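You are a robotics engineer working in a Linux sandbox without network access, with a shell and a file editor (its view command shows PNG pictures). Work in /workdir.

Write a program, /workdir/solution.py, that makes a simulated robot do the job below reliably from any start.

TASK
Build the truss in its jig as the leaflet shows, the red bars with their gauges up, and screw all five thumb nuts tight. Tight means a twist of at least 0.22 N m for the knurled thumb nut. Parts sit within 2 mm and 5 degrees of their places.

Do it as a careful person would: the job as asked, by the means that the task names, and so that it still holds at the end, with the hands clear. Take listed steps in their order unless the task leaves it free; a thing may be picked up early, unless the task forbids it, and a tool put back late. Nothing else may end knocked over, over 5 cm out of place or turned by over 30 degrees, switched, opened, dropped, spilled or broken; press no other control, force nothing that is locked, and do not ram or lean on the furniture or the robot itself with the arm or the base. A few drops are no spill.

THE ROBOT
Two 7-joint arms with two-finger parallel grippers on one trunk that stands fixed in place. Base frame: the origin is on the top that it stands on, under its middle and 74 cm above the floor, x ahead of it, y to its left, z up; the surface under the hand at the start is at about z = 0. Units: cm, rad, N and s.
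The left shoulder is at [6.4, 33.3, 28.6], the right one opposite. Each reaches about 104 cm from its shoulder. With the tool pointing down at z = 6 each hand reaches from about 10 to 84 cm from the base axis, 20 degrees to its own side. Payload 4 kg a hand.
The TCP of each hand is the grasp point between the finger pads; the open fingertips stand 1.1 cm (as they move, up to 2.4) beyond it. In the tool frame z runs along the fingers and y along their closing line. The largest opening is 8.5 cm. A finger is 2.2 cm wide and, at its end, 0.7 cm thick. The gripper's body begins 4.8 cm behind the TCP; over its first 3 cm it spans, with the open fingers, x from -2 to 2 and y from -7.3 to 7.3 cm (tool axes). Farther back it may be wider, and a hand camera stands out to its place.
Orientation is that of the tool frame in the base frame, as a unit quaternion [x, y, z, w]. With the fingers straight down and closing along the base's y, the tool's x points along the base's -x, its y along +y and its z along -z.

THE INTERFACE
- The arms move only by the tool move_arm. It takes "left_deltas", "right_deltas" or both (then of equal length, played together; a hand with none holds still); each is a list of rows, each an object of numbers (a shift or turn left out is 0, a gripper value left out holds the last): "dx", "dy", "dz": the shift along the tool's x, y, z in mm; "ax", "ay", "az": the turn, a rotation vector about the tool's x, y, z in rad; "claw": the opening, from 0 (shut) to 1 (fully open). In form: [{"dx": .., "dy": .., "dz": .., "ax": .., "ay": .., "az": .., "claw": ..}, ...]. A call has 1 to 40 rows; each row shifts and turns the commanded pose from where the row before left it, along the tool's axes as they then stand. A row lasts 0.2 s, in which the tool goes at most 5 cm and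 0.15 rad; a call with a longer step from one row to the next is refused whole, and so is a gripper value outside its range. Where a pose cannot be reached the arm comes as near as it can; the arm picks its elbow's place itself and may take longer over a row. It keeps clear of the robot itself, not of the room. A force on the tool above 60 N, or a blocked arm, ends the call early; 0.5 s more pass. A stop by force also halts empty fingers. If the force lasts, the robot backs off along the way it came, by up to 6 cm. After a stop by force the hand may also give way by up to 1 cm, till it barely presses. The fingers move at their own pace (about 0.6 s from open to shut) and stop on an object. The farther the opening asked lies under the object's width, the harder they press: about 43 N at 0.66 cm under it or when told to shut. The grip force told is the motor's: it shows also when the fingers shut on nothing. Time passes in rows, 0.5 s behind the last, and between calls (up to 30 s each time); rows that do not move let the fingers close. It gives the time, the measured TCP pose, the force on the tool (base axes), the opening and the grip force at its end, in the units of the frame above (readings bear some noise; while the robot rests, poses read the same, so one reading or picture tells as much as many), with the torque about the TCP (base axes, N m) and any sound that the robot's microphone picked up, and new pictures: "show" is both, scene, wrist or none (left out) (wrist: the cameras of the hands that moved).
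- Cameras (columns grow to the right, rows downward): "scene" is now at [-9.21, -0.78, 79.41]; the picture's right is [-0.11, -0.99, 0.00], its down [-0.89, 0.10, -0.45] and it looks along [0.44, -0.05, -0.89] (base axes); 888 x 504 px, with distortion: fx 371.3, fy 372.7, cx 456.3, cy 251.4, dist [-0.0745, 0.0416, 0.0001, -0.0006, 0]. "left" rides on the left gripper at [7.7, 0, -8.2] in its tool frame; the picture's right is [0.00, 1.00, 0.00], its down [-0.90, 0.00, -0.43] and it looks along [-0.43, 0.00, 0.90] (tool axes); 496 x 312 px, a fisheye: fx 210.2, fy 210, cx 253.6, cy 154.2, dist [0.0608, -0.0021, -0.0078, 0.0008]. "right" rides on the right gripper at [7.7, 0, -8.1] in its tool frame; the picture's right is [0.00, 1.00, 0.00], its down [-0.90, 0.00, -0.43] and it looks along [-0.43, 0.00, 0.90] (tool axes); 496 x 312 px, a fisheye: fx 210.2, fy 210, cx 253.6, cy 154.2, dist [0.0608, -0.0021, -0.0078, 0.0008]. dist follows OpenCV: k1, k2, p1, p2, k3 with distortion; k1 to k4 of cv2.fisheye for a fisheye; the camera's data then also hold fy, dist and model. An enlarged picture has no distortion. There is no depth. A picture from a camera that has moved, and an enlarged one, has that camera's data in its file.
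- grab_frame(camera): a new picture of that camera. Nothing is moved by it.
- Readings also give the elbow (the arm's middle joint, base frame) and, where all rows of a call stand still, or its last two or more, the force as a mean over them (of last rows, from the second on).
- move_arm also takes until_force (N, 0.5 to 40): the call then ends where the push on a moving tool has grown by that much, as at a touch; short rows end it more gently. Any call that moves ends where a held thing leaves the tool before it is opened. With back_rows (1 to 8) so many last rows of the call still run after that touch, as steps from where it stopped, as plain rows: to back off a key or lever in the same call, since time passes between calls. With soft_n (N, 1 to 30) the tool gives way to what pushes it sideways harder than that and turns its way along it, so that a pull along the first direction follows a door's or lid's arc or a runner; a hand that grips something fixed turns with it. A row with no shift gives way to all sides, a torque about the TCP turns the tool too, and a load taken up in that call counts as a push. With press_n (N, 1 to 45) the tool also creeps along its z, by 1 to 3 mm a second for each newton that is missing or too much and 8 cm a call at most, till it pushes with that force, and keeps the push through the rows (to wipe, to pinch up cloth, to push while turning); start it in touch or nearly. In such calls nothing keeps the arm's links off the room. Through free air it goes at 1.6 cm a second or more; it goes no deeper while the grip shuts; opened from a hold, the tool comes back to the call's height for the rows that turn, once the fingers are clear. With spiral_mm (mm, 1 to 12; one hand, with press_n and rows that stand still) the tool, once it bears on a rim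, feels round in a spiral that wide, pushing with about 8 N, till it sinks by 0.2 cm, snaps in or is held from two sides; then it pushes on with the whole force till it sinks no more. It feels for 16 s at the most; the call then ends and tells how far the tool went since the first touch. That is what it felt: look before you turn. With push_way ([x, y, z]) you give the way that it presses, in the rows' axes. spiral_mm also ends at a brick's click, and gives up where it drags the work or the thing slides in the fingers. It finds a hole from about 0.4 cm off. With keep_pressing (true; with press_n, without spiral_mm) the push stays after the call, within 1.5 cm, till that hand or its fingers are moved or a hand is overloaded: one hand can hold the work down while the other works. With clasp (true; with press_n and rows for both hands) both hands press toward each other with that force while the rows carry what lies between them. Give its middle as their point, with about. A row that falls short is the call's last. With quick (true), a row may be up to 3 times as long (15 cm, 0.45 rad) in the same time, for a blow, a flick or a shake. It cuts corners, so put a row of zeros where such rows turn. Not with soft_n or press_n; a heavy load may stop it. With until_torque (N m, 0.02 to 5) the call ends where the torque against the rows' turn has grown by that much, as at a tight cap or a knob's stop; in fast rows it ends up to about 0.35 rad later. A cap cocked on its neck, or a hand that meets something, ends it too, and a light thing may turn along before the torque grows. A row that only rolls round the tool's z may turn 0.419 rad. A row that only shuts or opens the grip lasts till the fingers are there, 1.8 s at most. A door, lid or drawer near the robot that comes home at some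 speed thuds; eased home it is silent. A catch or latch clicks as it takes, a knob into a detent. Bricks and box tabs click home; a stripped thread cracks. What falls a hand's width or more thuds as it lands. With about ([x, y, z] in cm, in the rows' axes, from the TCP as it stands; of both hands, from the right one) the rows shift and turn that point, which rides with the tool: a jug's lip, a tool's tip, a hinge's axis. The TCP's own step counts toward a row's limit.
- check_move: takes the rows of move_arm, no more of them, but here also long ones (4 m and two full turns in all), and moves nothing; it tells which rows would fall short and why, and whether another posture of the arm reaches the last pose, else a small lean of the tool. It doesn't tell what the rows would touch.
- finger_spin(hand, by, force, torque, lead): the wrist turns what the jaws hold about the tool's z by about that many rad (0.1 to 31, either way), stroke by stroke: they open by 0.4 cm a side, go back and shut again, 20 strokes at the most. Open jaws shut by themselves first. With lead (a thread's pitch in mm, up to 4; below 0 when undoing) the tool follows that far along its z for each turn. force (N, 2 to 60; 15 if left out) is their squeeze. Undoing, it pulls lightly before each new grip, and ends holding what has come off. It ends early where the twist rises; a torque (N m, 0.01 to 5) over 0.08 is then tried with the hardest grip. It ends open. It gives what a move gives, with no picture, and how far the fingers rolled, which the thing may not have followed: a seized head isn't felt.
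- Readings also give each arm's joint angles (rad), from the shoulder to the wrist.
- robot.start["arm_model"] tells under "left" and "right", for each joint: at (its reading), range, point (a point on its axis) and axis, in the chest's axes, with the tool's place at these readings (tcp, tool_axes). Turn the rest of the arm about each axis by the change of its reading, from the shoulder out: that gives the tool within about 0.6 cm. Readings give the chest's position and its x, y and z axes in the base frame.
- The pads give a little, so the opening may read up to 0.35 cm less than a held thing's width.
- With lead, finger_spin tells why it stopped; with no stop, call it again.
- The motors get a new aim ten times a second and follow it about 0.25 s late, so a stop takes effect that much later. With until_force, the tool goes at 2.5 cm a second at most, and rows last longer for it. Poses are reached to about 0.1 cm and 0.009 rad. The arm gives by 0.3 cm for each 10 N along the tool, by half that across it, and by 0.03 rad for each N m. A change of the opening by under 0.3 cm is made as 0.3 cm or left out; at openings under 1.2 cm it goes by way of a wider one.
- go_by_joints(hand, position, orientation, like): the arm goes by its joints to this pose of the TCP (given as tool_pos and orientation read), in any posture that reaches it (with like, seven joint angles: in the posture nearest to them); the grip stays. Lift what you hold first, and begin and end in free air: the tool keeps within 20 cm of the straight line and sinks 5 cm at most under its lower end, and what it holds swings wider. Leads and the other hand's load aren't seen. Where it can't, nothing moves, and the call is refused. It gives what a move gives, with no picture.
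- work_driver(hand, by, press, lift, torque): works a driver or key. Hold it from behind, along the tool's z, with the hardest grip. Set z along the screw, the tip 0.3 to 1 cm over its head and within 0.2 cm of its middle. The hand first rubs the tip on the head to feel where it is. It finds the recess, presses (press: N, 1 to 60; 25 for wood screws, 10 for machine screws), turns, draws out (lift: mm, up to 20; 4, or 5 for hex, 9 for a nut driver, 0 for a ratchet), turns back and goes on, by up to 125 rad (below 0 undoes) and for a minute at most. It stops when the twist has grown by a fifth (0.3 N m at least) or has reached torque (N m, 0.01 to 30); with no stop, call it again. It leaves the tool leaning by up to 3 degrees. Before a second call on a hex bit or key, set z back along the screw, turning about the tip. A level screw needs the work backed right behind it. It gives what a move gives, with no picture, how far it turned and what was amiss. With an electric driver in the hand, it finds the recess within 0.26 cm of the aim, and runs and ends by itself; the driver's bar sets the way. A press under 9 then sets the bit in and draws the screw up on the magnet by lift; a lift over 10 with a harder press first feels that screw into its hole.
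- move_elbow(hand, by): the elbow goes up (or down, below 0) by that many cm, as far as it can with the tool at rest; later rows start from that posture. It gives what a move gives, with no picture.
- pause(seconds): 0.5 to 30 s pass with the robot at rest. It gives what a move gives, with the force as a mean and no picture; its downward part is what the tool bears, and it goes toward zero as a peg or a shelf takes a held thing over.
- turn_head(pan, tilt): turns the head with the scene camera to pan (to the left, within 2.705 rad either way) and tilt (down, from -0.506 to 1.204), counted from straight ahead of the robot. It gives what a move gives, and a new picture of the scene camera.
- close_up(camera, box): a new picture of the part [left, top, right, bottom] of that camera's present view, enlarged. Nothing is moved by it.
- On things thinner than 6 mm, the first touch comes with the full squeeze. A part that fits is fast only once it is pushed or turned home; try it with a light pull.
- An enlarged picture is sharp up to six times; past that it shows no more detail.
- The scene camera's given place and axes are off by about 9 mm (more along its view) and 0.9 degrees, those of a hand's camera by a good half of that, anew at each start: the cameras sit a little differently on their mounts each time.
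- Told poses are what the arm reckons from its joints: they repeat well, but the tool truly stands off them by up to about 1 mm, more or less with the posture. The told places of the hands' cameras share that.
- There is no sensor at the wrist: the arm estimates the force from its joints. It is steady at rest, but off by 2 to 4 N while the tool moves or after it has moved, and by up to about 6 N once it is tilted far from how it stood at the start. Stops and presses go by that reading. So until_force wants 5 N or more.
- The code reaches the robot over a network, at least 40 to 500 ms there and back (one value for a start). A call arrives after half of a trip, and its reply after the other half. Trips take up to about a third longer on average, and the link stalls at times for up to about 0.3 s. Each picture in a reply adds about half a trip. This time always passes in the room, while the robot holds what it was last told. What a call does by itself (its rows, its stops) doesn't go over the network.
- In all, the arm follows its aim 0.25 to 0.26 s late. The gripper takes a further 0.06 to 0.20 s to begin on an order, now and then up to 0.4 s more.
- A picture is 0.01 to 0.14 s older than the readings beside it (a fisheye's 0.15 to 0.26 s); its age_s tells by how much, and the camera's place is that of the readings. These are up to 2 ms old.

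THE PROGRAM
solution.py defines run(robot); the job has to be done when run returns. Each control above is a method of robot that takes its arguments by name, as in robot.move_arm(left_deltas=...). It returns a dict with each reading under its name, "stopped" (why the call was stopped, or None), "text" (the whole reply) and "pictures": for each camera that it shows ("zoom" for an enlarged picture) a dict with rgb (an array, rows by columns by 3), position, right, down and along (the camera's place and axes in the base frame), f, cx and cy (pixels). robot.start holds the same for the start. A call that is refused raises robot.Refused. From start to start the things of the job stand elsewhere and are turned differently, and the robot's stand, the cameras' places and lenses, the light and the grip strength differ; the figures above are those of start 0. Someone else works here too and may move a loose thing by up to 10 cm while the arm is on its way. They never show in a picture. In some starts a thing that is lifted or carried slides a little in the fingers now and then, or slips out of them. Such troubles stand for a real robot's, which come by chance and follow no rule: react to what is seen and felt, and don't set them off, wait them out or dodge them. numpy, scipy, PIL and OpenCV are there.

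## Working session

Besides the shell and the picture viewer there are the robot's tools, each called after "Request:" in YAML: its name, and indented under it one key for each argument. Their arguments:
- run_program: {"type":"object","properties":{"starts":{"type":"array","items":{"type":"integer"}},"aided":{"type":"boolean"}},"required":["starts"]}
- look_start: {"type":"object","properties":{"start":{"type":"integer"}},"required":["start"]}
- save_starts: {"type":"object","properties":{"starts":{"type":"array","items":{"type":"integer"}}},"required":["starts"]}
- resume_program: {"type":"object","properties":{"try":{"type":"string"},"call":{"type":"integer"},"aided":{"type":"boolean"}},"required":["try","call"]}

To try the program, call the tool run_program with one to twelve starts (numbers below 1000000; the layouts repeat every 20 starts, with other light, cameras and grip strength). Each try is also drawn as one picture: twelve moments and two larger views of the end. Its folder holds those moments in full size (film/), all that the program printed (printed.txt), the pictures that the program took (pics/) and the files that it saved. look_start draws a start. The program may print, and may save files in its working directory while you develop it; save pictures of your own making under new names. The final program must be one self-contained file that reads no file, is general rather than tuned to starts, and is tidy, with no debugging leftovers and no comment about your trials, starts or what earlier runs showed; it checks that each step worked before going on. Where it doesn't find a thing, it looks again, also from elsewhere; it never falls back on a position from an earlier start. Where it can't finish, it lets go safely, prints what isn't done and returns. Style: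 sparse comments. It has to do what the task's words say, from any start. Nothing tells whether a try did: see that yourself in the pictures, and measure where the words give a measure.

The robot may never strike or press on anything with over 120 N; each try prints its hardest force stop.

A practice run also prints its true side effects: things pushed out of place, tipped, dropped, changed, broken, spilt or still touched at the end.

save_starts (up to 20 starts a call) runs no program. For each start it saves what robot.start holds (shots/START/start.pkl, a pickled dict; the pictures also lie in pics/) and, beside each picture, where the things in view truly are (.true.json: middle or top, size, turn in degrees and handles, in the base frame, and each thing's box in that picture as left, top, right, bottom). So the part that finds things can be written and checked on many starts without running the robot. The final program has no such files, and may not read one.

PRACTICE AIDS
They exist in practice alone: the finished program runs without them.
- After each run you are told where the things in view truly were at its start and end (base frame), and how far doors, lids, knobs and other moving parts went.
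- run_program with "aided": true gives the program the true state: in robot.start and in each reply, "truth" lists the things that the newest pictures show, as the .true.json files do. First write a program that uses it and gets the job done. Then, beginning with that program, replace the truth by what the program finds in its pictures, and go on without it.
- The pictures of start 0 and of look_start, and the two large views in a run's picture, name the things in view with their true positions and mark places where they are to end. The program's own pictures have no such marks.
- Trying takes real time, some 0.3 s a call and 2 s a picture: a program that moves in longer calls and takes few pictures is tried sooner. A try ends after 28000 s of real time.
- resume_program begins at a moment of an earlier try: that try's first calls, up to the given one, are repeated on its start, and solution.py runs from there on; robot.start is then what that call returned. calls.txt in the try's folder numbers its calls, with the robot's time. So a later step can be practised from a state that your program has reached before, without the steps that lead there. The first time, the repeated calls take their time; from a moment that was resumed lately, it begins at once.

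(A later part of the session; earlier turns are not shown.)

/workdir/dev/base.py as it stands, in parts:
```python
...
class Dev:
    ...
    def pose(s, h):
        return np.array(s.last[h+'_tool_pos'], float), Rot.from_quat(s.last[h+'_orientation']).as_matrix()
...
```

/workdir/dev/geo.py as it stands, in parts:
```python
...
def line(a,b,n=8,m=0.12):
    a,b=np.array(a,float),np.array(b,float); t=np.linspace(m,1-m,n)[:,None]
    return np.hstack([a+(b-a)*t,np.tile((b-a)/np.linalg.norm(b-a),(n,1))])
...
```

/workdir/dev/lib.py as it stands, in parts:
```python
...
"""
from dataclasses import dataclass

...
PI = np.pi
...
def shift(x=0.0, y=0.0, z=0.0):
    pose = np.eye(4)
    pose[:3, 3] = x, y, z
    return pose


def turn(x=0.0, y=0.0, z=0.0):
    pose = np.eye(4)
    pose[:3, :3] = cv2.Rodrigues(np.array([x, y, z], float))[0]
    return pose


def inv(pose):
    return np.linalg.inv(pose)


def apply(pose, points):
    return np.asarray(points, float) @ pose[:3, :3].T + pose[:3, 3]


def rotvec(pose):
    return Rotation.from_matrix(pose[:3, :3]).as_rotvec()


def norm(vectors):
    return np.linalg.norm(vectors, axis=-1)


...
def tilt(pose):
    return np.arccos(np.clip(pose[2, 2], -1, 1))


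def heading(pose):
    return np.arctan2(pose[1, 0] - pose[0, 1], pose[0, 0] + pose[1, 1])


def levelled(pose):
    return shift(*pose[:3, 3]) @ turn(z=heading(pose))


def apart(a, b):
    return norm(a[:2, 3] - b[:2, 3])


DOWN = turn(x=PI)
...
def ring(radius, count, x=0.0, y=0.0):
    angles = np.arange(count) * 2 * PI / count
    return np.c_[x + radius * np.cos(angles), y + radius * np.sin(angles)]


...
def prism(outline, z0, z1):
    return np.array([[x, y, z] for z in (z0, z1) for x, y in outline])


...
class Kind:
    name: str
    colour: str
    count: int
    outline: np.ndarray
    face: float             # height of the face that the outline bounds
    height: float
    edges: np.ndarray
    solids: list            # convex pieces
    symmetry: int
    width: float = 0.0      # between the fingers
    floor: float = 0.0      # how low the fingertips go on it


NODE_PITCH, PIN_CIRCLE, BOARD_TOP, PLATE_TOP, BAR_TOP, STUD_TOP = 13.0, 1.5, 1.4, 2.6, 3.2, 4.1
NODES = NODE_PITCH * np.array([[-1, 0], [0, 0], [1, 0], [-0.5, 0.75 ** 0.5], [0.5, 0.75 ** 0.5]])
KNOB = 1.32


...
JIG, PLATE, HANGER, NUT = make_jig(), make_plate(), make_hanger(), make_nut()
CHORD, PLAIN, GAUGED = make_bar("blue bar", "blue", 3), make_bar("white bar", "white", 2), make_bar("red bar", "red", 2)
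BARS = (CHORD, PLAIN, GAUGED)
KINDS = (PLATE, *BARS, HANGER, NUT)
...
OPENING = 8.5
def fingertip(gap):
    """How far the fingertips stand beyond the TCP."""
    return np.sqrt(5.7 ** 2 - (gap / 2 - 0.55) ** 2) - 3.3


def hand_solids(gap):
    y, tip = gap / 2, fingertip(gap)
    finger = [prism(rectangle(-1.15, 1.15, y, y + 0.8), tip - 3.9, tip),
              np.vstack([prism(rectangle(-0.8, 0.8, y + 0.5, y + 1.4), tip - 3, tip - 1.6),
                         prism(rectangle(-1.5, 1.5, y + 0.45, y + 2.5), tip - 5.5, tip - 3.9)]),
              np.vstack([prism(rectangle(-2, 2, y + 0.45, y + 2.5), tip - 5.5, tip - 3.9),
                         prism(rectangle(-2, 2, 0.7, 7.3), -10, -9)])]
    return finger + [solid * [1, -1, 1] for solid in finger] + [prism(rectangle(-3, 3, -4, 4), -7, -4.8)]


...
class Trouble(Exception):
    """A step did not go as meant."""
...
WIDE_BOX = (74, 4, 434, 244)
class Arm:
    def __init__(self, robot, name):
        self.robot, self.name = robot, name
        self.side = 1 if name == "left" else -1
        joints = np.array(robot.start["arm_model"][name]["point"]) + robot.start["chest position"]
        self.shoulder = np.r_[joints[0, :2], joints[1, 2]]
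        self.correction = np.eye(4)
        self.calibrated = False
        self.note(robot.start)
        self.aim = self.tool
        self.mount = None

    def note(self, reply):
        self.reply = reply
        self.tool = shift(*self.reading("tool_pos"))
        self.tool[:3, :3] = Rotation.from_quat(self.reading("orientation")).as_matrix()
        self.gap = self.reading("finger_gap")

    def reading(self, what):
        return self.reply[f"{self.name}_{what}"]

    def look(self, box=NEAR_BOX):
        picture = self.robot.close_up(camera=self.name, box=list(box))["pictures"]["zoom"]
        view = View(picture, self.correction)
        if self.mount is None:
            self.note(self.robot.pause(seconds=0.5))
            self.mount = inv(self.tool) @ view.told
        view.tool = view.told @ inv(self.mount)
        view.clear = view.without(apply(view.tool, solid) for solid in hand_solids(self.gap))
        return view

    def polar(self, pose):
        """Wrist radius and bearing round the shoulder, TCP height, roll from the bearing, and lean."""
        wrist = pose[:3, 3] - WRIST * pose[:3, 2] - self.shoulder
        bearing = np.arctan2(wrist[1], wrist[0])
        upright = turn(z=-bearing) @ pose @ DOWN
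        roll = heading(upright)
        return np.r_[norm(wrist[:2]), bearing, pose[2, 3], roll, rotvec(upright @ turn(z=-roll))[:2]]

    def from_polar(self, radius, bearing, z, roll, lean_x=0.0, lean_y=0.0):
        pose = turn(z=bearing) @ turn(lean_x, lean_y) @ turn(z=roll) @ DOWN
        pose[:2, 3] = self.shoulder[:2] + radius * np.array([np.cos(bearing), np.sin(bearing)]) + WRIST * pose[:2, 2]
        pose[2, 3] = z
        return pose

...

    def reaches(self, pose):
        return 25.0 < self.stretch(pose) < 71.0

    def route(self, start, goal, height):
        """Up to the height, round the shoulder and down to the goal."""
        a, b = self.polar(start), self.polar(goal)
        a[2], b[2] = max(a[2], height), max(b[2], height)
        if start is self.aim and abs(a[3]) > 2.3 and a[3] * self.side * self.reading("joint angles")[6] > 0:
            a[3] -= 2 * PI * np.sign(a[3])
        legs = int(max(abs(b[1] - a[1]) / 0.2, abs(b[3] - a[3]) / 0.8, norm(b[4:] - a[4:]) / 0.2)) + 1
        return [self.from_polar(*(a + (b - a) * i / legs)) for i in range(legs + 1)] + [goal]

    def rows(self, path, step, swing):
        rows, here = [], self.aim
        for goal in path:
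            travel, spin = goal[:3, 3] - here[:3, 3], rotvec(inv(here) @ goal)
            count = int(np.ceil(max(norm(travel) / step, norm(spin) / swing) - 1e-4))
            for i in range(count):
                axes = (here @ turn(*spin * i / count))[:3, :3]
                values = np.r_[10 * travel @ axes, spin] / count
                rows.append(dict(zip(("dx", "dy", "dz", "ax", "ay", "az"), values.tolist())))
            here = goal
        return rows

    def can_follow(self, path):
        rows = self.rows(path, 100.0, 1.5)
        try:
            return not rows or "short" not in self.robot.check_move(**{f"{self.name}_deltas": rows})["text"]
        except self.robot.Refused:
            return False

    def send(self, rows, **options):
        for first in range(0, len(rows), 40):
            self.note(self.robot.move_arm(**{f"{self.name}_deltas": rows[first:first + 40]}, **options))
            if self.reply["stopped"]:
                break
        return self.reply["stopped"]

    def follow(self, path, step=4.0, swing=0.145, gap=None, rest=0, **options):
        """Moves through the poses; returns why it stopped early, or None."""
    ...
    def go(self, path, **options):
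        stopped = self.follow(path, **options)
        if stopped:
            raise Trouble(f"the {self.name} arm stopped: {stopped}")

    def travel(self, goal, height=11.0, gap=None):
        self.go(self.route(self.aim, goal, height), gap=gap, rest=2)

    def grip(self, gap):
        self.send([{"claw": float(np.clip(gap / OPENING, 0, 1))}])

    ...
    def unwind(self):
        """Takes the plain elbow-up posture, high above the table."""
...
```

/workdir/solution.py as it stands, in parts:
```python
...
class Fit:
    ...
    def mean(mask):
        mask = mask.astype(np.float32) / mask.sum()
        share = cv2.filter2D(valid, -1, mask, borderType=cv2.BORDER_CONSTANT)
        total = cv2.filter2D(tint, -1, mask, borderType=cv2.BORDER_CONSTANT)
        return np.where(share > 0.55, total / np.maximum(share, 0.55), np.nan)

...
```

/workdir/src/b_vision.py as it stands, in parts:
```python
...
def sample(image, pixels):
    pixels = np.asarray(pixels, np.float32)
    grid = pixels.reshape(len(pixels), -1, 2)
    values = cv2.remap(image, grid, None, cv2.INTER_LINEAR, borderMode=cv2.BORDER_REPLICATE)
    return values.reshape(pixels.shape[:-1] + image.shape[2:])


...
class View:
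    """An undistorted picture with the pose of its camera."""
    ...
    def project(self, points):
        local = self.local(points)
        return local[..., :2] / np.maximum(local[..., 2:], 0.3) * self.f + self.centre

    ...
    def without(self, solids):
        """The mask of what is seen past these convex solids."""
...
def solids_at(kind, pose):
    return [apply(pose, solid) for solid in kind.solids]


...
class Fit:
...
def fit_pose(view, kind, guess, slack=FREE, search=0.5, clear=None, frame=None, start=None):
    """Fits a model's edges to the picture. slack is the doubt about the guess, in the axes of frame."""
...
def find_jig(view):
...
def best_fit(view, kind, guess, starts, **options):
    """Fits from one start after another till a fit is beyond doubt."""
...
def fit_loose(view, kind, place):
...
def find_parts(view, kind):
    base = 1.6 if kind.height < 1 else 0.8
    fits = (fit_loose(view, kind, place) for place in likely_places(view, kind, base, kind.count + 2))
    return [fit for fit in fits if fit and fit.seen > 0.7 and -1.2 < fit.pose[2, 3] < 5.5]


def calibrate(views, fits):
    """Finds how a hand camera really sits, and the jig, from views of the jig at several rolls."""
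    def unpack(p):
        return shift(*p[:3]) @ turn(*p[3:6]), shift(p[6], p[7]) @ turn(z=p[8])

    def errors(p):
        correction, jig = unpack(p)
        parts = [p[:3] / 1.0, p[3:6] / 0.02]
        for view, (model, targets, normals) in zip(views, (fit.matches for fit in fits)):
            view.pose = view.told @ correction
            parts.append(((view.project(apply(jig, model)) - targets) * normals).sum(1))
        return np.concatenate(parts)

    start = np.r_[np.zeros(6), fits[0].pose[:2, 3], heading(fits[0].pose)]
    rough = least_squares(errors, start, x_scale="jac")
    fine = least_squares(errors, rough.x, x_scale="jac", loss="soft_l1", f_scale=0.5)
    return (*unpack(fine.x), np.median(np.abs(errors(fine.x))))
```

```bash
cd /workdir && python3 - <<'EOF'
p='src/b_vision.py'; s=open(p).read()
s=s.replace('''    return [fit for fit in fits if fit and fit.seen > 0.7 and -1.2 < fit.pose[2, 3] < 5.5]''',
'''    least = 0.7 if kind in (HANGER, NUT) else 0.84
    return [fit for fit in fits if fit and fit.support > least and fit.seen > 0.7 and -1.2 < fit.pose[2, 3] < 5.5]''')
s=s.replace('''def calibrate(views, fits):
    """Finds how a hand camera really sits, and the jig, from views of the jig at several rolls."""
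    def unpack(p):
        return shift(*p[:3]) @ turn(*p[3:6]), shift(p[6], p[7]) @ turn(z=p[8])
''','''def calibrate(views, fits, known=None):
    """Finds how a camera really sits, from a known jig or, along with the jig, from views at several rolls."""
    def unpack(p):
        return shift(*p[:3]) @ turn(*p[3:6]), shift(p[6], p[7]) @ turn(z=p[8]) if known is None else known
''')
s=s.replace('''    start = np.r_[np.zeros(6), fits[0].pose[:2, 3], heading(fits[0].pose)]
''','''    start = np.r_[np.zeros(6), fits[0].pose[:2, 3], heading(fits[0].pose)][:9 if known is None else 6]
''')
s=s.replace("    return (*unpack(fine.x), np.median(np.abs(errors(fine.x))))","    return unpack(fine.x)")
open(p,'w').write(s)

p='src/a_geom.py'; s=open(p).read()
s=s.replace('''    floor: float = 0.0      # how low the fingertips go on it
''','''    floor: float = 0.0      # how low the fingertips go on it

    def like(self, pose, other):
        """The pose, turned by the part's symmetry to be most like the other."""
        angle, step = heading(inv(pose) @ other), 2 * PI / self.symmetry
        return pose @ turn(z=angle if self is NUT else round(angle / step) * step)
''')
s=s.replace('''def hand_solids(gap):''','''HAND_CORNERS = np.array([[x, side * y, z] for side in (1, -1) for x, y, z in
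                         [(10, 2.3, -7.5), (9, 4.5, -14), (2, 6.8, -5), (-2, 6.8, -5), (-4, 3, -14), (4, 3, -30)]])


def grasps(kind):
    """Tool poses in the part's frame, each with its lean about the closing line."""
    count = {PLATE: 6, NUT: 12}.get(kind, 2)
    for lean in np.arange(-6, 7) * 0.085:
        for k in range(count):
            tips = shift(-0.3 if kind is HANGER else 0, 0, kind.floor + 1.1 * abs(np.sin(lean)))
            yield tips @ turn(z=2 * PI * k / count) @ DOWN @ turn(y=lean) @ shift(z=-fingertip(kind.width)), abs(lean)


def hand_solids(gap):''')
open(p,'w').write(s)

p='src/c_arm.py'; s=open(p).read()
a=s.index('    def route('); b=s.index('    def rows(')
s=s[:a]+'''    def route(self, goals, height, start=None):
        """Up to the height, across by way of the goals but wide of the shoulder, and down to the last."""
        stops = np.array([self.polar(pose) for pose in [self.aim if start is None else start, *goals]])
        stops[:, 2] = np.maximum(stops[:, 2], height)
        if start is None and abs(stops[0, 3]) > 2.3 and stops[0, 3] * self.side * self.reading("joint angles")[6] > 0:
            stops[0, 3] -= 2 * PI * np.sign(stops[0, 3])
        path = []
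        for a, b in zip(stops, stops[1:]):
            first, last = a[0] * np.exp(1j * a[1]), b[0] * np.exp(1j * b[1])
            legs = int(max(abs(b[1] - a[1]) / 0.3, abs(b[3] - a[3]) / 0.7, norm(b[4:] - a[4:]) / 0.2)) + 1
            for share in np.linspace(0, 1, legs + 1):
                wrist = first + (last - first) * share
                radius = max(abs(wrist), min(a[0], b[0], 28.0))
                path.append(self.from_polar(radius, np.angle(wrist), *(a + (b - a) * share)[2:]))
        return path + [goals[-1]]

'''+s[b:]
a=s.index('    def travel('); b=s.index('    def grip(')
s=s[:a]+s[b:]
s=s.replace('''    def reaches(self, pose):
        return 25.0 < self.stretch(pose) < 71.0

''','')
s=s.replace('''        view.clear = view.without(apply(view.tool, solid) for solid in hand_solids(self.gap))
''','''        view.clear = view.without(apply(view.tool, solid) for solid in hand_solids(self.gap))
        keep(view, self)  #DEV
''')
s=s.replace('''            if self.reply["stopped"]:
                break
''','''            if self.reply["stopped"] or "short" in self.reply["text"]: log('   stop', self.reply["stopped"], [l for l in self.reply["text"].splitlines() if 'short' in l])  #DEV
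            if self.reply["stopped"]:
                break
''')
s=s.replace('''        self.calibrated = False
''','')
open(p,'w').write(s)
EOF
cat > src/d_job.py <<'EOF'


# ---------------------------------------------------------------- the job

CARRY = 9.0                 # height of the TCP over the work
LOOK = 5.5                  # how far above a grasp the hand takes its close look
PITCH = 0.1
STROKE = 1.5 * PI
TIGHT = 0.4                 # N m


@dataclass(eq=False)
class Seat:
    kind: Kind
    pose: np.ndarray        # in the jig's frame
    nodes: tuple = ()       # the plates that carry it
    filled: bool = False
    tight: bool = False


@dataclass(eq=False)
class Part:
    kind: Kind
    pose: np.ndarray
    support: float
    clutter: np.ndarray     # spots nearby that fingers should keep off


def leaflet():
    seats = [Seat(PLATE, shift(*node, BOARD_TOP)) for node in NODES]
    for kind, pairs in ((CHORD, [(0, 1), (1, 2), (3, 4)]), (PLAIN, [(3, 1), (4, 2)]), (GAUGED, [(0, 3), (1, 4)])):
        for a, b in pairs:
            dx, dy = NODES[b] - NODES[a]
            seats.append(Seat(kind, shift(*(NODES[a] + NODES[b]) / 2, PLATE_TOP) @ turn(z=np.arctan2(dy, dx)), (a, b)))
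    seats.append(Seat(HANGER, shift(0, -3.27, PLATE_TOP) @ turn(z=PI / 2), (1,)))
    return seats + [Seat(NUT, shift(*node, BAR_TOP), (i,)) for i, node in enumerate(NODES)]


SPARE_SPOTS = [Seat(NUT, shift(x, y, BOARD_TOP)) for x, y in [(13.6, 11.6), (-13.6, 11.6)]]


def seen_part(view, kind, fit):
    spots = np.vstack([ring(radius, 24, *fit.pose[:2, 3]) for radius in (2.9, 3.6, 4.3)])
    spots = np.c_[spots, np.full(len(spots), fit.pose[2, 3] + 0.7)]
    red, green, blue = np.log(sample(view.rgb, view.project(spots)) + 20).T
    cloth = (np.maximum(red, blue) - green > 0.25) & (sample(view.clear, view.project(spots)) > 0)
    return Part(kind, fit.pose, fit.support, spots[cloth])


def misfit(kind, pose, target):
    """How far any point of the part's outline is from its place: sideways, and in height."""
    offsets = apply(kind.like(pose, target), prism(kind.outline, 0, 0)) - apply(target, prism(kind.outline, 0, 0))
    return norm(offsets[:, :2]).max(), np.abs(offsets[:, 2]).max()


def hover(goal):
    """From here the camera sees both what the hand holds and where it belongs."""
    back = -2.5 * goal[:2, 0] / norm(goal[:2, 0])
    return shift(*back, max(CARRY - goal[2, 3], 3.0)) @ goal


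def open_gap(kind):
    return kind.width + 1.6


class Job:
    def __init__(self, robot):
        self.robot = robot
        self.arms = [Arm(robot, "left"), Arm(robot, "right")]
        self.seats = leaflet()
        self.plates = [seat.pose for seat in self.seats[:5]]    # as last seen in their nests
        self.loose = []
        self.jig = None
        self.back = 0.0         # the leaflet's foot stands behind this x
        self.scene_correction = np.eye(4)
        self.held = None        # arm, kind, pose in the tool, where it came from

    # ------------------------------------------------------------ planning

    def strain(self, arm, tool):
        """How ill a tool pose suits the arm and the room; infinite where it cannot be."""
        stretch = arm.stretch(tool)
        if not 24.9 < stretch < 71.5:
            return np.inf
        corners = apply(tool, HAND_CORNERS)
        room = min(corners[:, 2].min() - 4.0, norm(corners[:, :2] - (1, 0)).min() - 5.0,
                   (0.87 * (self.back - corners[:, 0]) + 0.5 * corners[:, 2] + 99 * (corners[:, 2] > 29)).min(),
                   *(norm(corners[:, :2] - other.shoulder[:2]).min() - 6.0 for other in self.arms))
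        roll, sideways, inward = arm.polar(tool)[3:]
        if room < 0 or abs(roll) > 2.7:
            return np.inf
        excess = np.maximum([2 - room, 27 - stretch, stretch - 62, abs(roll) - 2.0, inward], 0)
        return excess @ (0.4, 0.15, 0.06, 1.0, 1.5) + 0.06 * abs(roll) + 0.5 * abs(sideways)

    def placings(self, arm, seat, hold):
        """The part's poses at the seat, best first, each with its cost."""
        options = []
        for k in range(seat.kind.symmetry):
            place = self.jig @ seat.pose @ turn(z=2 * PI * k / seat.kind.symmetry)
            goal = place @ inv(hold)
            tools = [goal, hover(goal)]
            if seat.kind is NUT and seat.nodes:
                tools += [place @ turn(z=-angle) @ inv(hold) for angle in (0.8, 1.6, 2.4)]
            options.append((2 * np.mean([self.strain(arm, tool) for tool in tools]), place))
        return sorted(options, key=lambda option: option[0])

    def crowding(self, part, tool):
        """How near the open fingers would come to other things."""
        things = [apply(other.pose, other.kind.edges[:, :3]) for other in self.loose
                  if other is not part and apart(other.pose, part.pose) < 12]
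        things += [apply(self.jig @ seat.pose, seat.kind.edges[:, :3]) for seat in self.seats if seat.filled]
        points = apply(inv(tool), np.vstack(things + [part.clutter]))
        points = np.abs(points[points[:, 2] < fingertip(part.kind.width), :2])
        outside = np.maximum(points - (1.1, open_gap(part.kind) / 2 + 0.8), 0)
        return np.maximum(0.6 - norm(outside[points[:, 1] > part.kind.width / 2]), 0).max(initial=0.0)

    def pickings(self, part, seat):
        """Ways to take the part so that it can be put in the seat, best first."""
        options = []
        for arm in self.arms:
            for grasp, lean in grasps(part.kind):
                tool = part.pose @ grasp
                cost = self.strain(arm, tool) + self.strain(arm, shift(z=LOOK) @ tool)
                if cost == np.inf:
                    continue
                cost += 2.5 * lean + 0.4 * (lean > 0) + 6 * self.crowding(part, tool) + 1.5 * abs(tool[2, 1])
                cost += 1.0 if part.kind is NUT and lean else self.placings(arm, seat, inv(grasp))[0][0]
                cost += 0.004 * apart(arm.aim, tool) + 0.03 * norm(rotvec(inv(arm.aim) @ tool))
                if cost < np.inf:
                    options.append((cost, arm, grasp))
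        options.sort(key=lambda option: option[0])
        log('  options', len(options), [(round(c, 2), a.name, round(PI - tilt(g), 2)) for c, a, g in options[:3]])  #DEV
        return [option[1:] for option in options]

    def way(self, arm, goal, then=(), height=CARRY):
        """A clear path to the goal from which the arm can go on through the further poses, or None."""
        for other in self.arms:
            if other is not arm:
                self.park(other)
        middle = arm.from_polar(40.0, -0.9 * arm.side, 12.0, 0.0)
        for goals, level in (([goal], height), ([goal], height + 7), ([middle, goal], height)):
            path = arm.route(goals, level)
            if all(self.clear_of_leaflet(pose) for pose in path[1:-1]) and arm.can_follow(path + list(then)):
                return path
        log('  no way', arm.name, goal[:3, 3], arm.polar(goal))  #DEV
        return None

    def clear_of_leaflet(self, tool):
        x, _, z = apply(tool, HAND_CORNERS).T
        return ((x < self.back + 0.577 * z) | (z > 29)).all()

    def park(self, arm):
        home = arm.home()
        if apart(arm.aim, home) > 3 and arm.follow(arm.route([home], 16.0)):
            arm.unwind()
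            arm.follow(arm.route([home], 16.0))

    def straighten(self, arm):
        joints = arm.reading("joint angles")
        if abs(joints[2]) > 1.3 or abs(joints[4]) > 1.3:
            log('  straighten', joints)  #DEV
            arm.unwind()

    # ------------------------------------------------------------ finding

    def scene_view(self, offset, width):
        lens = self.robot.start["pictures"]["scene"]
        box = np.array([offset - width / 2, 0.04 - 0.28 * width, offset + width / 2, 0.04 + 0.28 * width])
        box = box * lens["f"] + [lens["cx"], lens["cy"]] * 2
        picture = self.robot.close_up(camera="scene", box=box.round().astype(int).tolist())["pictures"]["zoom"]
        view = View(picture, self.scene_correction)
        keep(view, None)  #DEV
        return view

    def set_jig(self, pose):
        self.jig = shift(*pose[:2, 3]) @ turn(z=heading(pose))
        self.back = max(self.back, solids_at(JIG, self.jig)[0][:, 0].max() + 0.5)

    def overlook(self, arm, roll):
        middle = apply(self.jig, [*JIG.outline.mean(0), 20.0])
        bearing = np.arctan2(*(middle - arm.shoulder)[1::-1])
        path = self.way(arm, shift(*middle) @ turn(z=bearing + roll) @ shift(x=-3.5) @ DOWN)
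        if path is None:
            return None
        arm.go(path, rest=2)
        return arm.look(WIDE_BOX)

    def spot_jig(self):
        for width in (1.1, 0.75, 1.6):
            fit = find_jig(self.scene_view(0.0, width))
            if fit:
                return self.set_jig(fit.pose)
        for arm in self.arms:
            for view in self.sweep(arm):
                fit = find_jig(view)
                if fit:
                    return self.set_jig(fit.pose)
        raise Trouble("the jig is not to be seen")

    def calibrate_hand(self, arm):
        views, fits = [], []
        for roll in (-1.6, 0.0, 1.6, 0.8, -0.8, -2.2, 2.2):
            view = self.overlook(arm, roll * arm.side)
            fit = view and find_jig(view)
            if not fit or fit.support < 0.7:
                continue
            if fits and misfit(JIG, fit.pose, fits[-1].pose)[0] > 3.0:
                views, fits = [], []
            views, fits = views[-2:] + [view], fits[-2:] + [fit]
            if len(views) == 3:
                correction, jig = calibrate(views, fits)
                if all(fit_pose(view, JIG, jig, (0.03,) * 3 + (0.002,) * 3, 0.1).support > 0.6 for view in views):
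                    arm.correction = correction
                    log('cal', arm.name, correction[:3, 3], rotvec(correction), jig[:2, 3], heading(jig))  #DEV
                    return self.set_jig(jig)
        raise Trouble(f"the {arm.name} hand's camera does not make out the jig")

    def prepare(self):
        for arm in self.arms:
            arm.unwind()
        self.robot.turn_head(pan=0.0, tilt=1.1)
        self.spot_jig()
        for arm in self.arms[::-1]:
            self.calibrate_hand(arm)
        self.park(self.arms[0])
        view = self.scene_view(-apply(self.jig, [0, 4.4, 0])[1] / 88, 0.7)
        fit = find_jig(view)
        if fit and misfit(JIG, fit.pose, self.jig)[0] < 6:
            self.scene_correction = calibrate([view], [fit], self.jig)[0]
        log('scene cal', fit and fit.support, self.scene_correction[:3, 3])  #DEV
        self.survey(KINDS)

    def is_built_in(self, part):
        return any(seat.filled and seat.kind is part.kind and apart(self.jig @ seat.pose, part.pose) < 1.5
                   for seat in self.seats)

    def take_stock(self, view, kinds):
        for kind in kinds:
            for fit in find_parts(view, kind):
                part = seen_part(view, kind, fit)
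                known = [other for other in self.loose if other.kind is kind and apart(other.pose, part.pose) < 2]
                if not self.is_built_in(part) and not known:
                    self.loose.append(part)
                    log('  found', kind.name, part.pose[:3, 3], round(tilt(part.pose), 2), round(fit.support, 2))  #DEV
                    if fit.support > 0.86:
                        self.back = max(self.back, solids_at(kind, part.pose)[0][:, 0].max())

    def survey(self, kinds):
        for arm in self.arms:
            self.park(arm)
        self.loose = [part for part in self.loose if part.kind not in kinds]
        for offset in (-0.32, 0.32):
            self.take_stock(self.scene_view(offset, 0.9), kinds)

    def sweep(self, arm):
        """Hand camera views of the table round the arm's foot."""
        for radius, outward in ((29, 1.0), (29, 0.4), (40, 0.3), (29, -0.3), (29, -0.9), (42, -0.8)):
            path = self.way(arm, arm.from_polar(radius, outward * arm.side, 21.0, 0.0))
            if path:
                arm.go(path, gap=OPENING, rest=2)
                yield arm.look(WIDE_BOX)

    def candidates(self, kind):
        def of_kind():
            return [part for part in self.loose if part.kind is kind]

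        if not of_kind():
            self.survey([kind])
        for arm in self.arms if kind in (PLATE, HANGER) else self.arms[::-1]:
            views = self.sweep(arm)
            while not of_kind() and (view := next(views, None)):
                self.take_stock(view, [kind])
        on_jig = lambda part: cv2.pointPolygonTest(
            JIG.outline.astype(np.float32), (inv(self.jig) @ part.pose)[:2, 3].tolist(), False) > 0
        return sorted(of_kind(), key=lambda part: (not on_jig(part), part.support < 0.87, apart(part.pose, self.jig)))

    def built(self, but=()):
        return [solid for seat in self.seats if seat.filled and seat not in but
                for solid in solids_at(seat.kind, self.jig @ seat.pose)]

    def locate(self, view, seat, hidden):
        """Where the seat is in this close view, going by the jig and by the plates that carry it."""
        fit = fit_pose(view, JIG, self.jig, (0.3, 0.3, 0.08, 0.006, 0.006, 0.02), 0.35,
                       view.without(self.built() + hidden), self.jig @ seat.pose)
        log('   jig', round(fit.support, 2), round(fit.seen, 2), (fit.pose @ seat.pose - self.jig @ seat.pose)[:3, 3], rotvec(inv(self.jig) @ fit.pose))  #DEV
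        if fit.support < 0.55:
            return None
        for node in seat.nodes:
            nest = self.seats[node]
            plate = fit_pose(view, PLATE, fit.pose @ nest.pose, (0.1, 0.1, 0.02, 0.003, 0.003, 0.05), 0.15,
                             view.without(self.built(self.seats[:5]) + hidden))
            if plate.support > 0.6 and plate.seen > 0.3:
                self.plates[node] = inv(fit.pose) @ plate.pose
            log('   plate', node, round(plate.support, 2), round(plate.seen, 2), (inv(nest.pose) @ self.plates[node])[:3, 3], round(heading(inv(nest.pose) @ self.plates[node]), 3))  #DEV
        if len(seat.nodes) < 2:
            carried = [self.plates[node] @ inv(self.seats[node].pose) for node in seat.nodes]
            return fit.pose @ (carried[0] if carried else np.eye(4)) @ seat.pose
        a, b = (apply(self.plates[node] @ inv(self.seats[node].pose) @ seat.pose, [x, 0, 0])
                for node, x in zip(seat.nodes, (-5, 5)))
        return fit.pose @ shift(*(a + b) / 2) @ turn(z=np.arctan2(b[1] - a[1], b[0] - a[0]))

    def refind_jig(self, arm):
        for roll in (0.0, 1.2, -1.2):
            view = self.overlook(arm, roll)
            fit = view and find_jig(view)
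            if fit:
                log('  jig again', fit.support, fit.pose[:3, 3] - self.jig[:3, 3])  #DEV
                return self.set_jig(fit.pose)
        raise Trouble("the jig is not where it was")

    def feel_hold(self, view):
        """Measures how the part sits in the fingers."""
        arm, kind, hold, origin = self.held
        guess = view.tool @ hold
        frame = view.tool @ shift(z=hold[2, 3] - kind.face)
        slid = [frame @ shift(x, 0, z) @ turn(y=pitch) @ inv(frame) @ guess for x, z, pitch in
                [(0, 0, 0), (0.7, 0, 0), (-0.7, 0, 0), (0, 0.5, 0), (0, 0, 0.15), (0, 0, -0.15), (0, 0, 0.35), (0, 0, -0.35)]]
        fit = best_fit(view, kind, guess, slid, slack=(0.6, 0.1, 0.4, 0.015, 0.2, 0.02), search=0.5, frame=frame)
        log('   hold', round(fit.support, 2), round(fit.seen, 2), (inv(view.tool) @ fit.pose - hold)[:3, 3], rotvec(inv(view.tool) @ fit.pose @ inv(hold)), 'gap', arm.gap)  #DEV
        if fit.support < 0.55 or arm.gap < kind.width - 0.5:
            raise Trouble(f"the {kind.name} is not in the fingers as it was")
        hold = inv(view.tool) @ kind.like(fit.pose, guess)
        self.held = arm, kind, hold, origin
        return hold

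    # ------------------------------------------------------------ handling

    def approach(self, part, seat):
        for arm, grasp in self.pickings(part, seat)[:8]:
            self.straighten(arm)
            path = self.way(arm, shift(z=LOOK) @ part.pose @ grasp, [part.pose @ grasp])
            if path:
                arm.go(path, gap=open_gap(part.kind), rest=2)
                return arm, grasp
        self.loose.remove(part)
        raise Trouble(f"a {part.kind.name} lies out of reach")

    def look_again(self, arm, part):
        kind = part.kind
        self.loose.remove(part)
        view = arm.look()
        fit = fit_loose(view, kind, part.pose)
        fits = [fit] if fit and fit.support > 0.88 else find_parts(view, kind)
        if not fits:
            view = arm.look(WIDE_BOX)
            fits = find_parts(view, kind)
        parts = [found for found in (seen_part(view, kind, fit) for fit in fits) if not self.is_built_in(found)]
        if not parts:
            raise Trouble(f"a {kind.name} is not where it was seen")
        found = min(parts, key=lambda found: apart(found.pose, part.pose))
        found.pose = kind.like(found.pose, part.pose)
        log('   look', round(found.support, 2), found.pose[:3, 3], (found.pose - part.pose)[:3, 3], rotvec(inv(part.pose) @ found.pose), round(tilt(found.pose), 3))  #DEV
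        if tilt(found.pose) < 0.035:
            found.pose = levelled(found.pose)
        self.loose = [other for other in self.loose if other.kind is not kind or apart(other.pose, found.pose) > 2]
        self.loose.append(found)
        return found

    def fetch(self, seat):
        kind = seat.kind
        parts = self.candidates(kind)
        if not parts:
            raise Trouble(f"no {kind.name} is to be found")
        part = parts[0]
        for _ in range(4):
            arm, grasp = self.approach(part, seat)
            planned, part = part.pose @ grasp, self.look_again(arm, part)
            goal = part.pose @ grasp
            if apart(goal, planned) < 2 and norm(rotvec(inv(planned) @ goal)) < 0.2 and arm.stretch(goal) > 24.6:
                break
        else:
            raise Trouble(f"a {kind.name} does not keep its place")
        arm.go([part.pose @ shift(z=2.8) @ grasp])
        if arm.follow([goal], step=0.45, until_force=9):
            if arm.tool[2, 3] - goal[2, 3] > 0.35:
                raise Trouble(f"the fingers met something beside a {kind.name}")
            arm.follow([shift(z=0.12) @ arm.aim])
        arm.grip(kind.width - 0.9)
        self.loose.remove(part)
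        log('  grip', arm.name, arm.gap, arm.reading('gripper_force'), (inv(goal) @ arm.tool)[:3, 3], arm.reading('force'), arm.reading('joint angles'))  #DEV
        if not -0.45 < arm.gap - kind.width < 0.3:
            raise Trouble(f"the fingers did not close on a {kind.name}")
        self.held = arm, kind, inv(grasp), part.pose

    def lower(self, arm, goal, lead_in):
        """Lines up just over the goal and goes down till the part bears."""
        arm.go([shift(z=lead_in + 1.3) @ goal, shift(z=lead_in + 0.3) @ goal], step=1.0, rest=2)
        log('   pre', (arm.tool - goal)[:3, 3], rotvec(inv(goal) @ arm.tool))  #DEV
        arm.follow([shift(z=lead_in + 0.1) @ goal, shift(z=-0.12) @ goal], step=0.12, until_force=7)
        log('   low', (arm.tool - goal)[:3, 3], rotvec(inv(goal) @ arm.tool), arm.reading('force'), arm.reading('joint angles'))  #DEV

    def let_go(self):
        arm, kind = self.held[:2]
        arm.grip(kind.width + 1.1)
        self.held = None
        arm.follow([shift(z=2.2) @ arm.aim], step=1.2)

    def put_back(self):
        arm, kind, hold, origin = self.held
        goal = origin @ inv(hold)
        path = self.way(arm, shift(z=2.5) @ goal)
        if not path or arm.follow(path):
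            goal = shift(z=2.0 - arm.aim[2, 3]) @ arm.aim
        arm.follow([goal], step=0.3, until_force=7)
        self.let_go()

    def bring_over(self, seat):
        """Takes the held part to just above the seat and sights both."""
        arm, kind = self.held[:2]
        for _ in range(3):
            hold = self.held[2]
            for cost, place in self.placings(arm, seat, hold)[:4]:
                path = cost < np.inf and self.way(arm, hover(place @ inv(hold)), [place @ inv(hold)])
                if path:
                    break
            else:
                raise Trouble(f"the {kind.name} cannot be brought to its place in this grip")
            arm.go(path, step=3.0, rest=2)
            view = arm.look()
            hold = self.feel_hold(view)
            target = self.locate(view, seat, solids_at(kind, view.tool @ hold))
            if target is not None:
                return kind.like(target, place)
            self.refind_jig(arm)
        raise Trouble("the jig cannot be made out")

    def sight(self, arm, seat, near):
        """Measures the part that should be in the seat; gives its pose and that of its place."""
        view = arm.look()
        target = self.locate(view, seat, solids_at(seat.kind, near))
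        fit = fit_pose(view, seat.kind, near, (0.3, 0.3, 0.3, 0.03 if seat.kind in BARS else 0.1, 0.1, 0.1), 0.25)
        log('   sight', round(fit.support, 2), round(fit.seen, 2), target is not None and (np.round(misfit(seat.kind, fit.pose, target), 2), (fit.pose - target)[:3, 3]), round(tilt(fit.pose), 3))  #DEV
        if target is None or fit.support < 0.55:
            raise Trouble(f"the {seat.kind.name} is not seen in its place")
        return fit.pose, target

    def insert(self, seat):
        arm, kind = self.held[:2]
        for _ in range(3):
            target = self.bring_over(seat)
            goal = target @ inv(self.held[2])
            self.lower(arm, goal, 0.56)
            view = arm.look()
            height = misfit(kind, view.tool @ self.feel_hold(view), target)[1]
            log('   height', round(height, 2))  #DEV
            if height < 0.25:
                break
            arm.go([shift(z=2.0) @ arm.aim], step=0.5)
        else:
            raise Trouble(f"the {kind.name} does not go in")
        self.let_go()
        arm.follow([hover(goal)], gap=OPENING * 0.8, rest=2)
        sideways, height = misfit(kind, *self.sight(arm, seat, target))
        if sideways > 0.3 or height > 0.3:
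            raise Trouble(f"the {kind.name} does not sit in its place")
        seat.filled = True

    def stage_nut(self):
        """Sets a nut that was taken aslant down where it can be taken upright."""
        arm, _, hold, _ = self.held
        spots = [spot for spot in SPARE_SPOTS
                 if all(apart(part.pose, self.jig @ spot.pose) > 5.5 for part in self.loose)] or SPARE_SPOTS
        spot = min(spots, key=lambda spot: self.placings(arm, spot, hold)[0][0]
                   + self.placings(arm, spot, DOWN @ shift(z=-3))[0][0] + 0.02 * apart(self.jig @ spot.pose, arm.aim))
        target = self.bring_over(spot)
        self.lower(arm, target @ inv(self.held[2]), 0.1)
        self.let_go()
        self.loose.append(Part(NUT, target, 1.0, np.zeros((0, 3))))

    def start_nut(self, seat):
        arm = self.held[0]
        for _ in range(3):
            target = self.bring_over(seat)
            hold = self.held[2]
            if PI - tilt(hold) > 0.075:
                return self.stage_nut()
            self.lower(arm, target @ inv(hold), STUD_TOP - BAR_TOP)
            height = (arm.tool @ hold - target)[2, 3]
            log('   nut height', round(height, 2))  #DEV
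            if height < STUD_TOP - BAR_TOP - 0.06:
                break
            arm.go([shift(z=2.0) @ arm.aim], step=0.5)
        else:
            raise Trouble("the nut does not go on its stud")
        turns = [target @ shift(z=height - 0.15 - PITCH * angle / (2 * PI)) @ turn(z=-angle) @ inv(hold)
                 for angle in np.arange(1, 23) * 0.14]
        arm.follow(list(takewhile(lambda tool: self.strain(arm, tool) < np.inf, turns)) or turns[:1], until_torque=0.25)
        log('   started', (arm.tool @ hold - target)[:3, 3], arm.reading('force'))  #DEV
        self.let_go()
        self.screw_home(arm, seat, shift(z=height) @ target)

    def over_nut(self, arm, nut, roll):
        bearing = np.arctan2(*(nut[:3, 3] - arm.shoulder)[1::-1])
        return shift(*nut[:3, 3]) @ shift(z=0.65 + fingertip(NUT.width)) @ turn(z=bearing + roll) @ DOWN

    def sight_nut(self, arm, seat, nut):
        rolls = sorted(np.arange(-2.4, 2.5, 0.4), key=lambda roll: abs(roll - arm.polar(arm.aim)[3]))
        views = (hover(self.over_nut(arm, nut, roll)) for roll in rolls)
        arm.go(arm.route([next((pose for pose in views if self.strain(arm, pose) < 2), arm.aim)], 0.0), gap=5.0, rest=2)
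        nut, target = self.sight(arm, seat, nut)
        if apart(nut, target) > 0.25 or tilt(nut) > 0.12:
            raise Trouble("the nut is not square on its stud")
        return levelled(nut), (nut - target)[2, 3]

    def stroke_range(self, arm, nut):
        """The longest run of rolls, high to low, that the hand can sweep over the nut."""
        for length in np.arange(STROKE, 1.0, -PI / 4):
            for middle in sorted(np.arange(-1.8, 1.9, 0.3), key=abs):
                rolls = middle + np.linspace(length / 2, -length / 2, round(length / (PI / 8)) + 1)
                tools = [self.over_nut(arm, nut, roll) for roll in rolls]
                if all(self.strain(arm, tool) < np.inf for tool in tools):
                    path = arm.route([shift(z=2.2) @ tools[0]], 0.0)
                    if arm.can_follow(path + tools[::2]):
                        arm.go(path, gap=4.0)
                        return rolls
        raise Trouble("the hand cannot turn over a nut")

    def run_down(self, arm, nut, height):
        """Turns the nut stroke by stroke till it bears."""
        rolls = self.stroke_range(arm, nut)
        if arm.follow([self.over_nut(arm, nut, rolls[0])], step=0.45, until_force=10):
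            raise Trouble("the fingers met something beside a nut")
        sunk, strokes = 0.0, int((height + 0.25) / PITCH * 2 * PI / np.ptp(rolls)) + 1
        for _ in range(strokes):
            feed = float(np.clip(height - sunk, 0, PITCH * np.ptp(rolls) / (2 * PI)))
            sunk += feed
            arm.grip(2.3)
            stopped = arm.send([{"az": PI / 8, "dz": 10 * feed / (len(rolls) - 1)} for _ in rolls[1:]], until_torque=0.2)
            log('   stroke', (arm.tool - self.over_nut(arm, nut, 0))[:3, 3], round(arm.polar(arm.tool)[3], 2), arm.gap, arm.reading('gripper_force'), arm.reading('force'), arm.reading('joint angles'))  #DEV
            if stopped:
                break
            if arm.send([{"claw": 3.6 / OPENING}] + [{"az": -PI / 8} for _ in rolls[1:]]):
                break
        arm.grip(3.8)
        arm.aim = arm.tool
        return shift(z=-sunk) @ nut, rolls.mean()

    def screw_home(self, arm, seat, nut):
        nut, height = self.sight_nut(arm, seat, nut)
        seat.filled = True
        for _ in range(3):
            nut, roll = self.run_down(arm, nut, height)
            arm.follow([self.over_nut(arm, nut, angle) for angle in np.linspace(arm.polar(arm.aim)[3], roll, 4)])
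            arm.note(self.robot.finger_spin(hand=arm.name, by=1.5, force=30, torque=TIGHT, lead=10 * PITCH))
            tight = "torque asked" in arm.reply["text"]
            log('   spin', arm.reply['stopped'], arm.reply['text'][:200].replace('\n', '|'))  #DEV
            arm.aim = arm.tool
            arm.grip(4.2)
            arm.follow([shift(z=2.2) @ arm.aim], step=1.2)
            nut, height = self.sight_nut(arm, seat, nut)
            if tight and height < 0.2:
                seat.tight = True
                return
        raise Trouble("a nut does not come tight")

    def fill(self, seat):
        self.fetch(seat)
        if seat.kind is not NUT:
            self.insert(seat)
        elif PI - tilt(self.held[2]) > 0.075:
            self.stage_nut()
        else:
            self.start_nut(seat)

    def stand_back(self):
        """Puts down what is held and takes both hands off the work."""
        if self.held and self.held[0].gap > self.held[1].width - 0.5:
            self.put_back()
        self.held = None
        for arm in self.arms:
            if arm.aim[2, 3] < CARRY - 1:
                arm.grip(max(arm.gap + 0.8, 2.0))
                arm.follow([shift(z=CARRY - arm.aim[2, 3]) @ arm.aim], step=1.2)

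    def build(self):
        self.prepare()
        for seat in self.seats:
            for _ in range(8):
                log('seat', self.seats.index(seat), seat.kind.name)  #DEV
                try:
                    self.fill(seat)
                except (Trouble, self.robot.Refused) as trouble:
                    print(f"Trying again: {trouble}.")
                    log('TROUBLE', trouble)  #DEV
                    self.stand_back()
                    self.survey([seat.kind])
                if seat.filled:
                    break
            else:
                raise Trouble(f"a {seat.kind.name} could not be fitted")

    def report(self):
        missing = [f"a {seat.kind.name} is not {'tight' if seat.filled else 'in its place'}" for seat in self.seats
                   if not (seat.tight if seat.kind is NUT else seat.filled)]
        print(f"Not done: {len(missing)} {missing[0]}." if missing else "The truss is built and its five nuts are tight.")


def run(robot):
    robot = Spy(robot)  #DEV
    job = Job(robot)
    try:
        job.build()
    except (Trouble, robot.Refused) as trouble:
        print(f"Giving up: {trouble}.")
    finally:
        job.stand_back()
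        for arm in job.arms:
            job.park(arm)
        job.report()
EOF
sed -i 's/^from dataclasses import dataclass/from dataclasses import dataclass\nfrom itertools import takewhile/' src/a_geom.py
cat > dev/spy.py <<'EOF'


import pickle as _pickle, time as _time
np.set_printoptions(precision=3, suppress=True, linewidth=250, legacy='1.25')
_S = {'n': 0, 'clock': 0.0}
def log(*a):
    with open('log.txt', 'a') as f:
        print('%d/%.0f' % (_S['n'], _S['clock']), *a, file=f)
def keep(view, arm):
    with open('views.pkl', 'ab') as f:
        _pickle.dump(dict(n=_S['n'], pose=view.pose, told=view.told, tool=view.tool, f=view.f, centre=view.centre, gap=arm and arm.gap), f)
class Spy:
    def __init__(self, robot):
        self._r = robot; self.start = robot.start; self.Refused = robot.Refused
    def __getattr__(self, name):
        def call(**k):
            try:
                r = getattr(self._r, name)(**k)
            except self.Refused as e:
                log('   REFUSED', name, e); raise
            _S['n'] += 1; _S['clock'] = r.get('clock', _S['clock'])
            extra = [l for l in r['text'].splitlines() if any(w in l.lower() for w in ('sound', 'heard', 'microphone', 'thud', 'crack'))]
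            if extra: log('   SOUND', extra)
            if name == 'check_move' and 'short' in r['text']: log('   check:', r['text'][:260].replace('\n', '|'))
            return r
        return call
EOF
cat > dev/mk.sh <<'EOF'
#!/bin/bash
# mk.sh [final] [extra file]
cd /workdir
cat src/[a-z]_*.py dev/spy.py > dev/lib.py
if [ "$1" = final ]; then cat src/[a-z]_*.py | grep -v '#DEV$' > solution.py; elif [ -n "$1" ]; then cat dev/lib.py $2 > solution.py; fi
python3 -m py_compile solution.py dev/lib.py
EOF
dev/mk.sh dev; python3 -c "import numpy,sys; print(numpy.__version__, sys.version)"; wc -l solution.py
```

```text
2.3.5 3.13.15 (main, Aug  5 2026, 12:25:43) [GCC 15.3.0]
1298 solution.py
```

Request:
run_program:
  starts: [0,3]

```text
start 0: the program ran to its end; ended at 472 s after 379 calls; force stops 0; side effects: none; picture: runs/007_start0/film.png
truly, at the start (base frame, cm): truss jig middle [31.2, -3.9, 1.3], turned 171.0 degrees; gusset plate middle [43.5, 32.7, 2.2], turned -90.0 degrees; gusset plate middle [43.1, 19.1, 1.9], turned 175.0 degrees; gusset plate middle [34.9, 34.9, 2.2], turned -147.0 degrees; gusset plate middle [35.0, 24.3, 2.2], turned -90.0 degrees; gusset plate middle [21.8, 33.5, 2.0], turned -74.0 degrees; chord bar middle [42.5, -24.3, 2.1], turned 0.0 degrees; chord bar middle [42.5, -34.5, 2.1], turned 0.0 degrees; chord bar middle [42.5, -41.3, 2.1], turned 0.0 degrees; plain bar middle [42.5, -31.1, 2.1], turned 0.0 degrees; plain bar middle [42.5, -44.7, 2.1], turned 0.0 degrees; gauged bar middle [42.5, -27.7, 2.1], turned 0.0 degrees; gauged bar middle [42.5, -37.9, 2.1], turned 0.0 degrees; load hanger middle [26.7, 24.3, 1.9], turned -90.0 degrees; knurled thumb nut middle [30.6, -27.3, 1.6], turned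 -70.0 degrees; knurled thumb nut middle [31.5, -34.5, 1.6], turned -90.0 degrees
truly, at the end (base frame, cm): truss jig middle [31.2, -3.9, 1.3], turned 171.0 degrees; gusset plate middle [43.5, 32.7, 2.2], turned -90.0 degrees; gusset plate middle [44.7, -1.6, 2.8], turned 171.0 degrees; gusset plate middle [34.9, 34.9, 2.2], turned -147.0 degrees; gusset plate middle [33.4, 24.0, 2.2], turned -89.0 degrees; gusset plate middle [21.7, 33.5, 2.0], turned -74.0 degrees; chord bar middle [42.5, -24.3, 2.1], turned 0.0 degrees; chord bar middle [42.5, -34.5, 2.1], turned 0.0 degrees; chord bar middle [42.5, -41.3, 2.1], turned 0.0 degrees; plain bar middle [42.5, -31.1, 2.1], turned 0.0 degrees; plain bar middle [42.5, -44.7, 2.1], turned 0.0 degrees; gauged bar middle [42.5, -27.7, 2.1], turned 0.0 degrees; gauged bar middle [42.5, -37.9, 2.1], turned 0.0 degrees; load hanger middle [26.7, 24.3, 1.9], turned -90.0 degrees; knurled thumb nut middle [30.6, -27.3, 1.6], turned -70.0 degrees; knurled thumb nut middle [31.5, -34.5, 1.6], turned -90.0 degrees
Trying again: the gusset plate does not sit in its place.
Trying again: the jig cannot be made out.
Trying again: the jig cannot be made out.
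Trying again: the jig cannot be made out.
Trying again: the jig cannot be made out.
Trying again: the jig cannot be made out.
Trying again: the jig cannot be made out.
Trying again: the jig cannot be made out.
Trying again: the jig cannot be made out.
Trying again: the jig cannot be made out.
Giving up: a gusset plate could not be fitted.
Not done: 17 a gusset plate is not in its place.

start 3: the program ran to its end; ended at 472 s after 350 calls; force stops 0; side effects: none; picture: runs/007_start3/film.png
truly, at the start (base frame, cm): truss jig middle [31.0, 3.5, 1.3], turned -90.0 degrees; gusset plate middle [38.6, 38.9, 2.2], turned -92.0 degrees; gusset plate middle [38.4, 30.5, 2.2], turned -92.0 degrees; gusset plate middle [30.2, 39.2, 2.2], turned -92.0 degrees; gusset plate middle [29.9, 30.8, 2.2], turned -92.0 degrees; gusset plate middle [19.6, 39.7, 2.2], turned 20.0 degrees; chord bar middle [37.5, -19.3, 2.1], turned 0.0 degrees; chord bar middle [37.5, -29.5, 2.1], turned 0.0 degrees; chord bar middle [37.5, -36.3, 2.1], turned 0.0 degrees; plain bar middle [37.5, -26.1, 2.1], turned 0.0 degrees; plain bar middle [37.5, -39.7, 2.1], turned 0.0 degrees; gauged bar middle [37.5, -22.7, 2.1], turned 0.0 degrees; gauged bar middle [37.5, -32.9, 2.1], turned 0.0 degrees; load hanger middle [21.5, 31.1, 1.9], turned -92.0 degrees; knurled thumb nut middle [25.1, -17.2, 1.6], turned -78.0 degrees; knurled thumb nut middle [26.2, -24.0, 1.6], turned 108.0 degrees
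truly, at the end (base frame, cm): truss jig middle [31.0, 3.5, 1.3], turned -90.0 degrees; gusset plate middle [38.6, 38.9, 2.2], turned -92.0 degrees; gusset plate middle [26.6, 3.5, 2.8], turned 150.0 degrees; gusset plate middle [29.9, 39.1, 2.2], turned -92.0 degrees; gusset plate middle [26.6, 16.5, 2.8], turned -30.0 degrees; gusset plate middle [19.6, 39.7, 2.2], turned 20.0 degrees; chord bar middle [37.5, -19.3, 2.1], turned 0.0 degrees; chord bar middle [37.5, -29.5, 2.1], turned 0.0 degrees; chord bar middle [37.5, -36.3, 2.1], turned 0.0 degrees; plain bar middle [37.5, -26.1, 2.1], turned 0.0 degrees; plain bar middle [37.5, -39.7, 2.1], turned 0.0 degrees; gauged bar middle [37.5, -22.7, 2.1], turned 0.0 degrees; gauged bar middle [37.5, -32.9, 2.1], turned 0.0 degrees; load hanger middle [21.5, 31.1, 1.9], turned -92.0 degrees; knurled thumb nut middle [25.1, -17.2, 1.6], turned -78.0 degrees; knurled thumb nut middle [26.2, -24.0, 1.6], turned 108.0 degrees
Trying again: the gusset plate does not sit in its place.
Trying again: the gusset plate does not sit in its place.
Trying again: the jig cannot be made out.
Trying again: the jig cannot be made out.
Trying again: the jig cannot be made out.
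Trying again: the jig cannot be made out.
Trying again: the gusset plate is not seen in its place.
Trying again: the jig cannot be made out.
Trying again: the jig cannot be made out.
Trying again: the left arm stopped: out of reach.
Giving up: a gusset plate could not be fitted.
Not done: 17 a gusset plate is not in its place.
```

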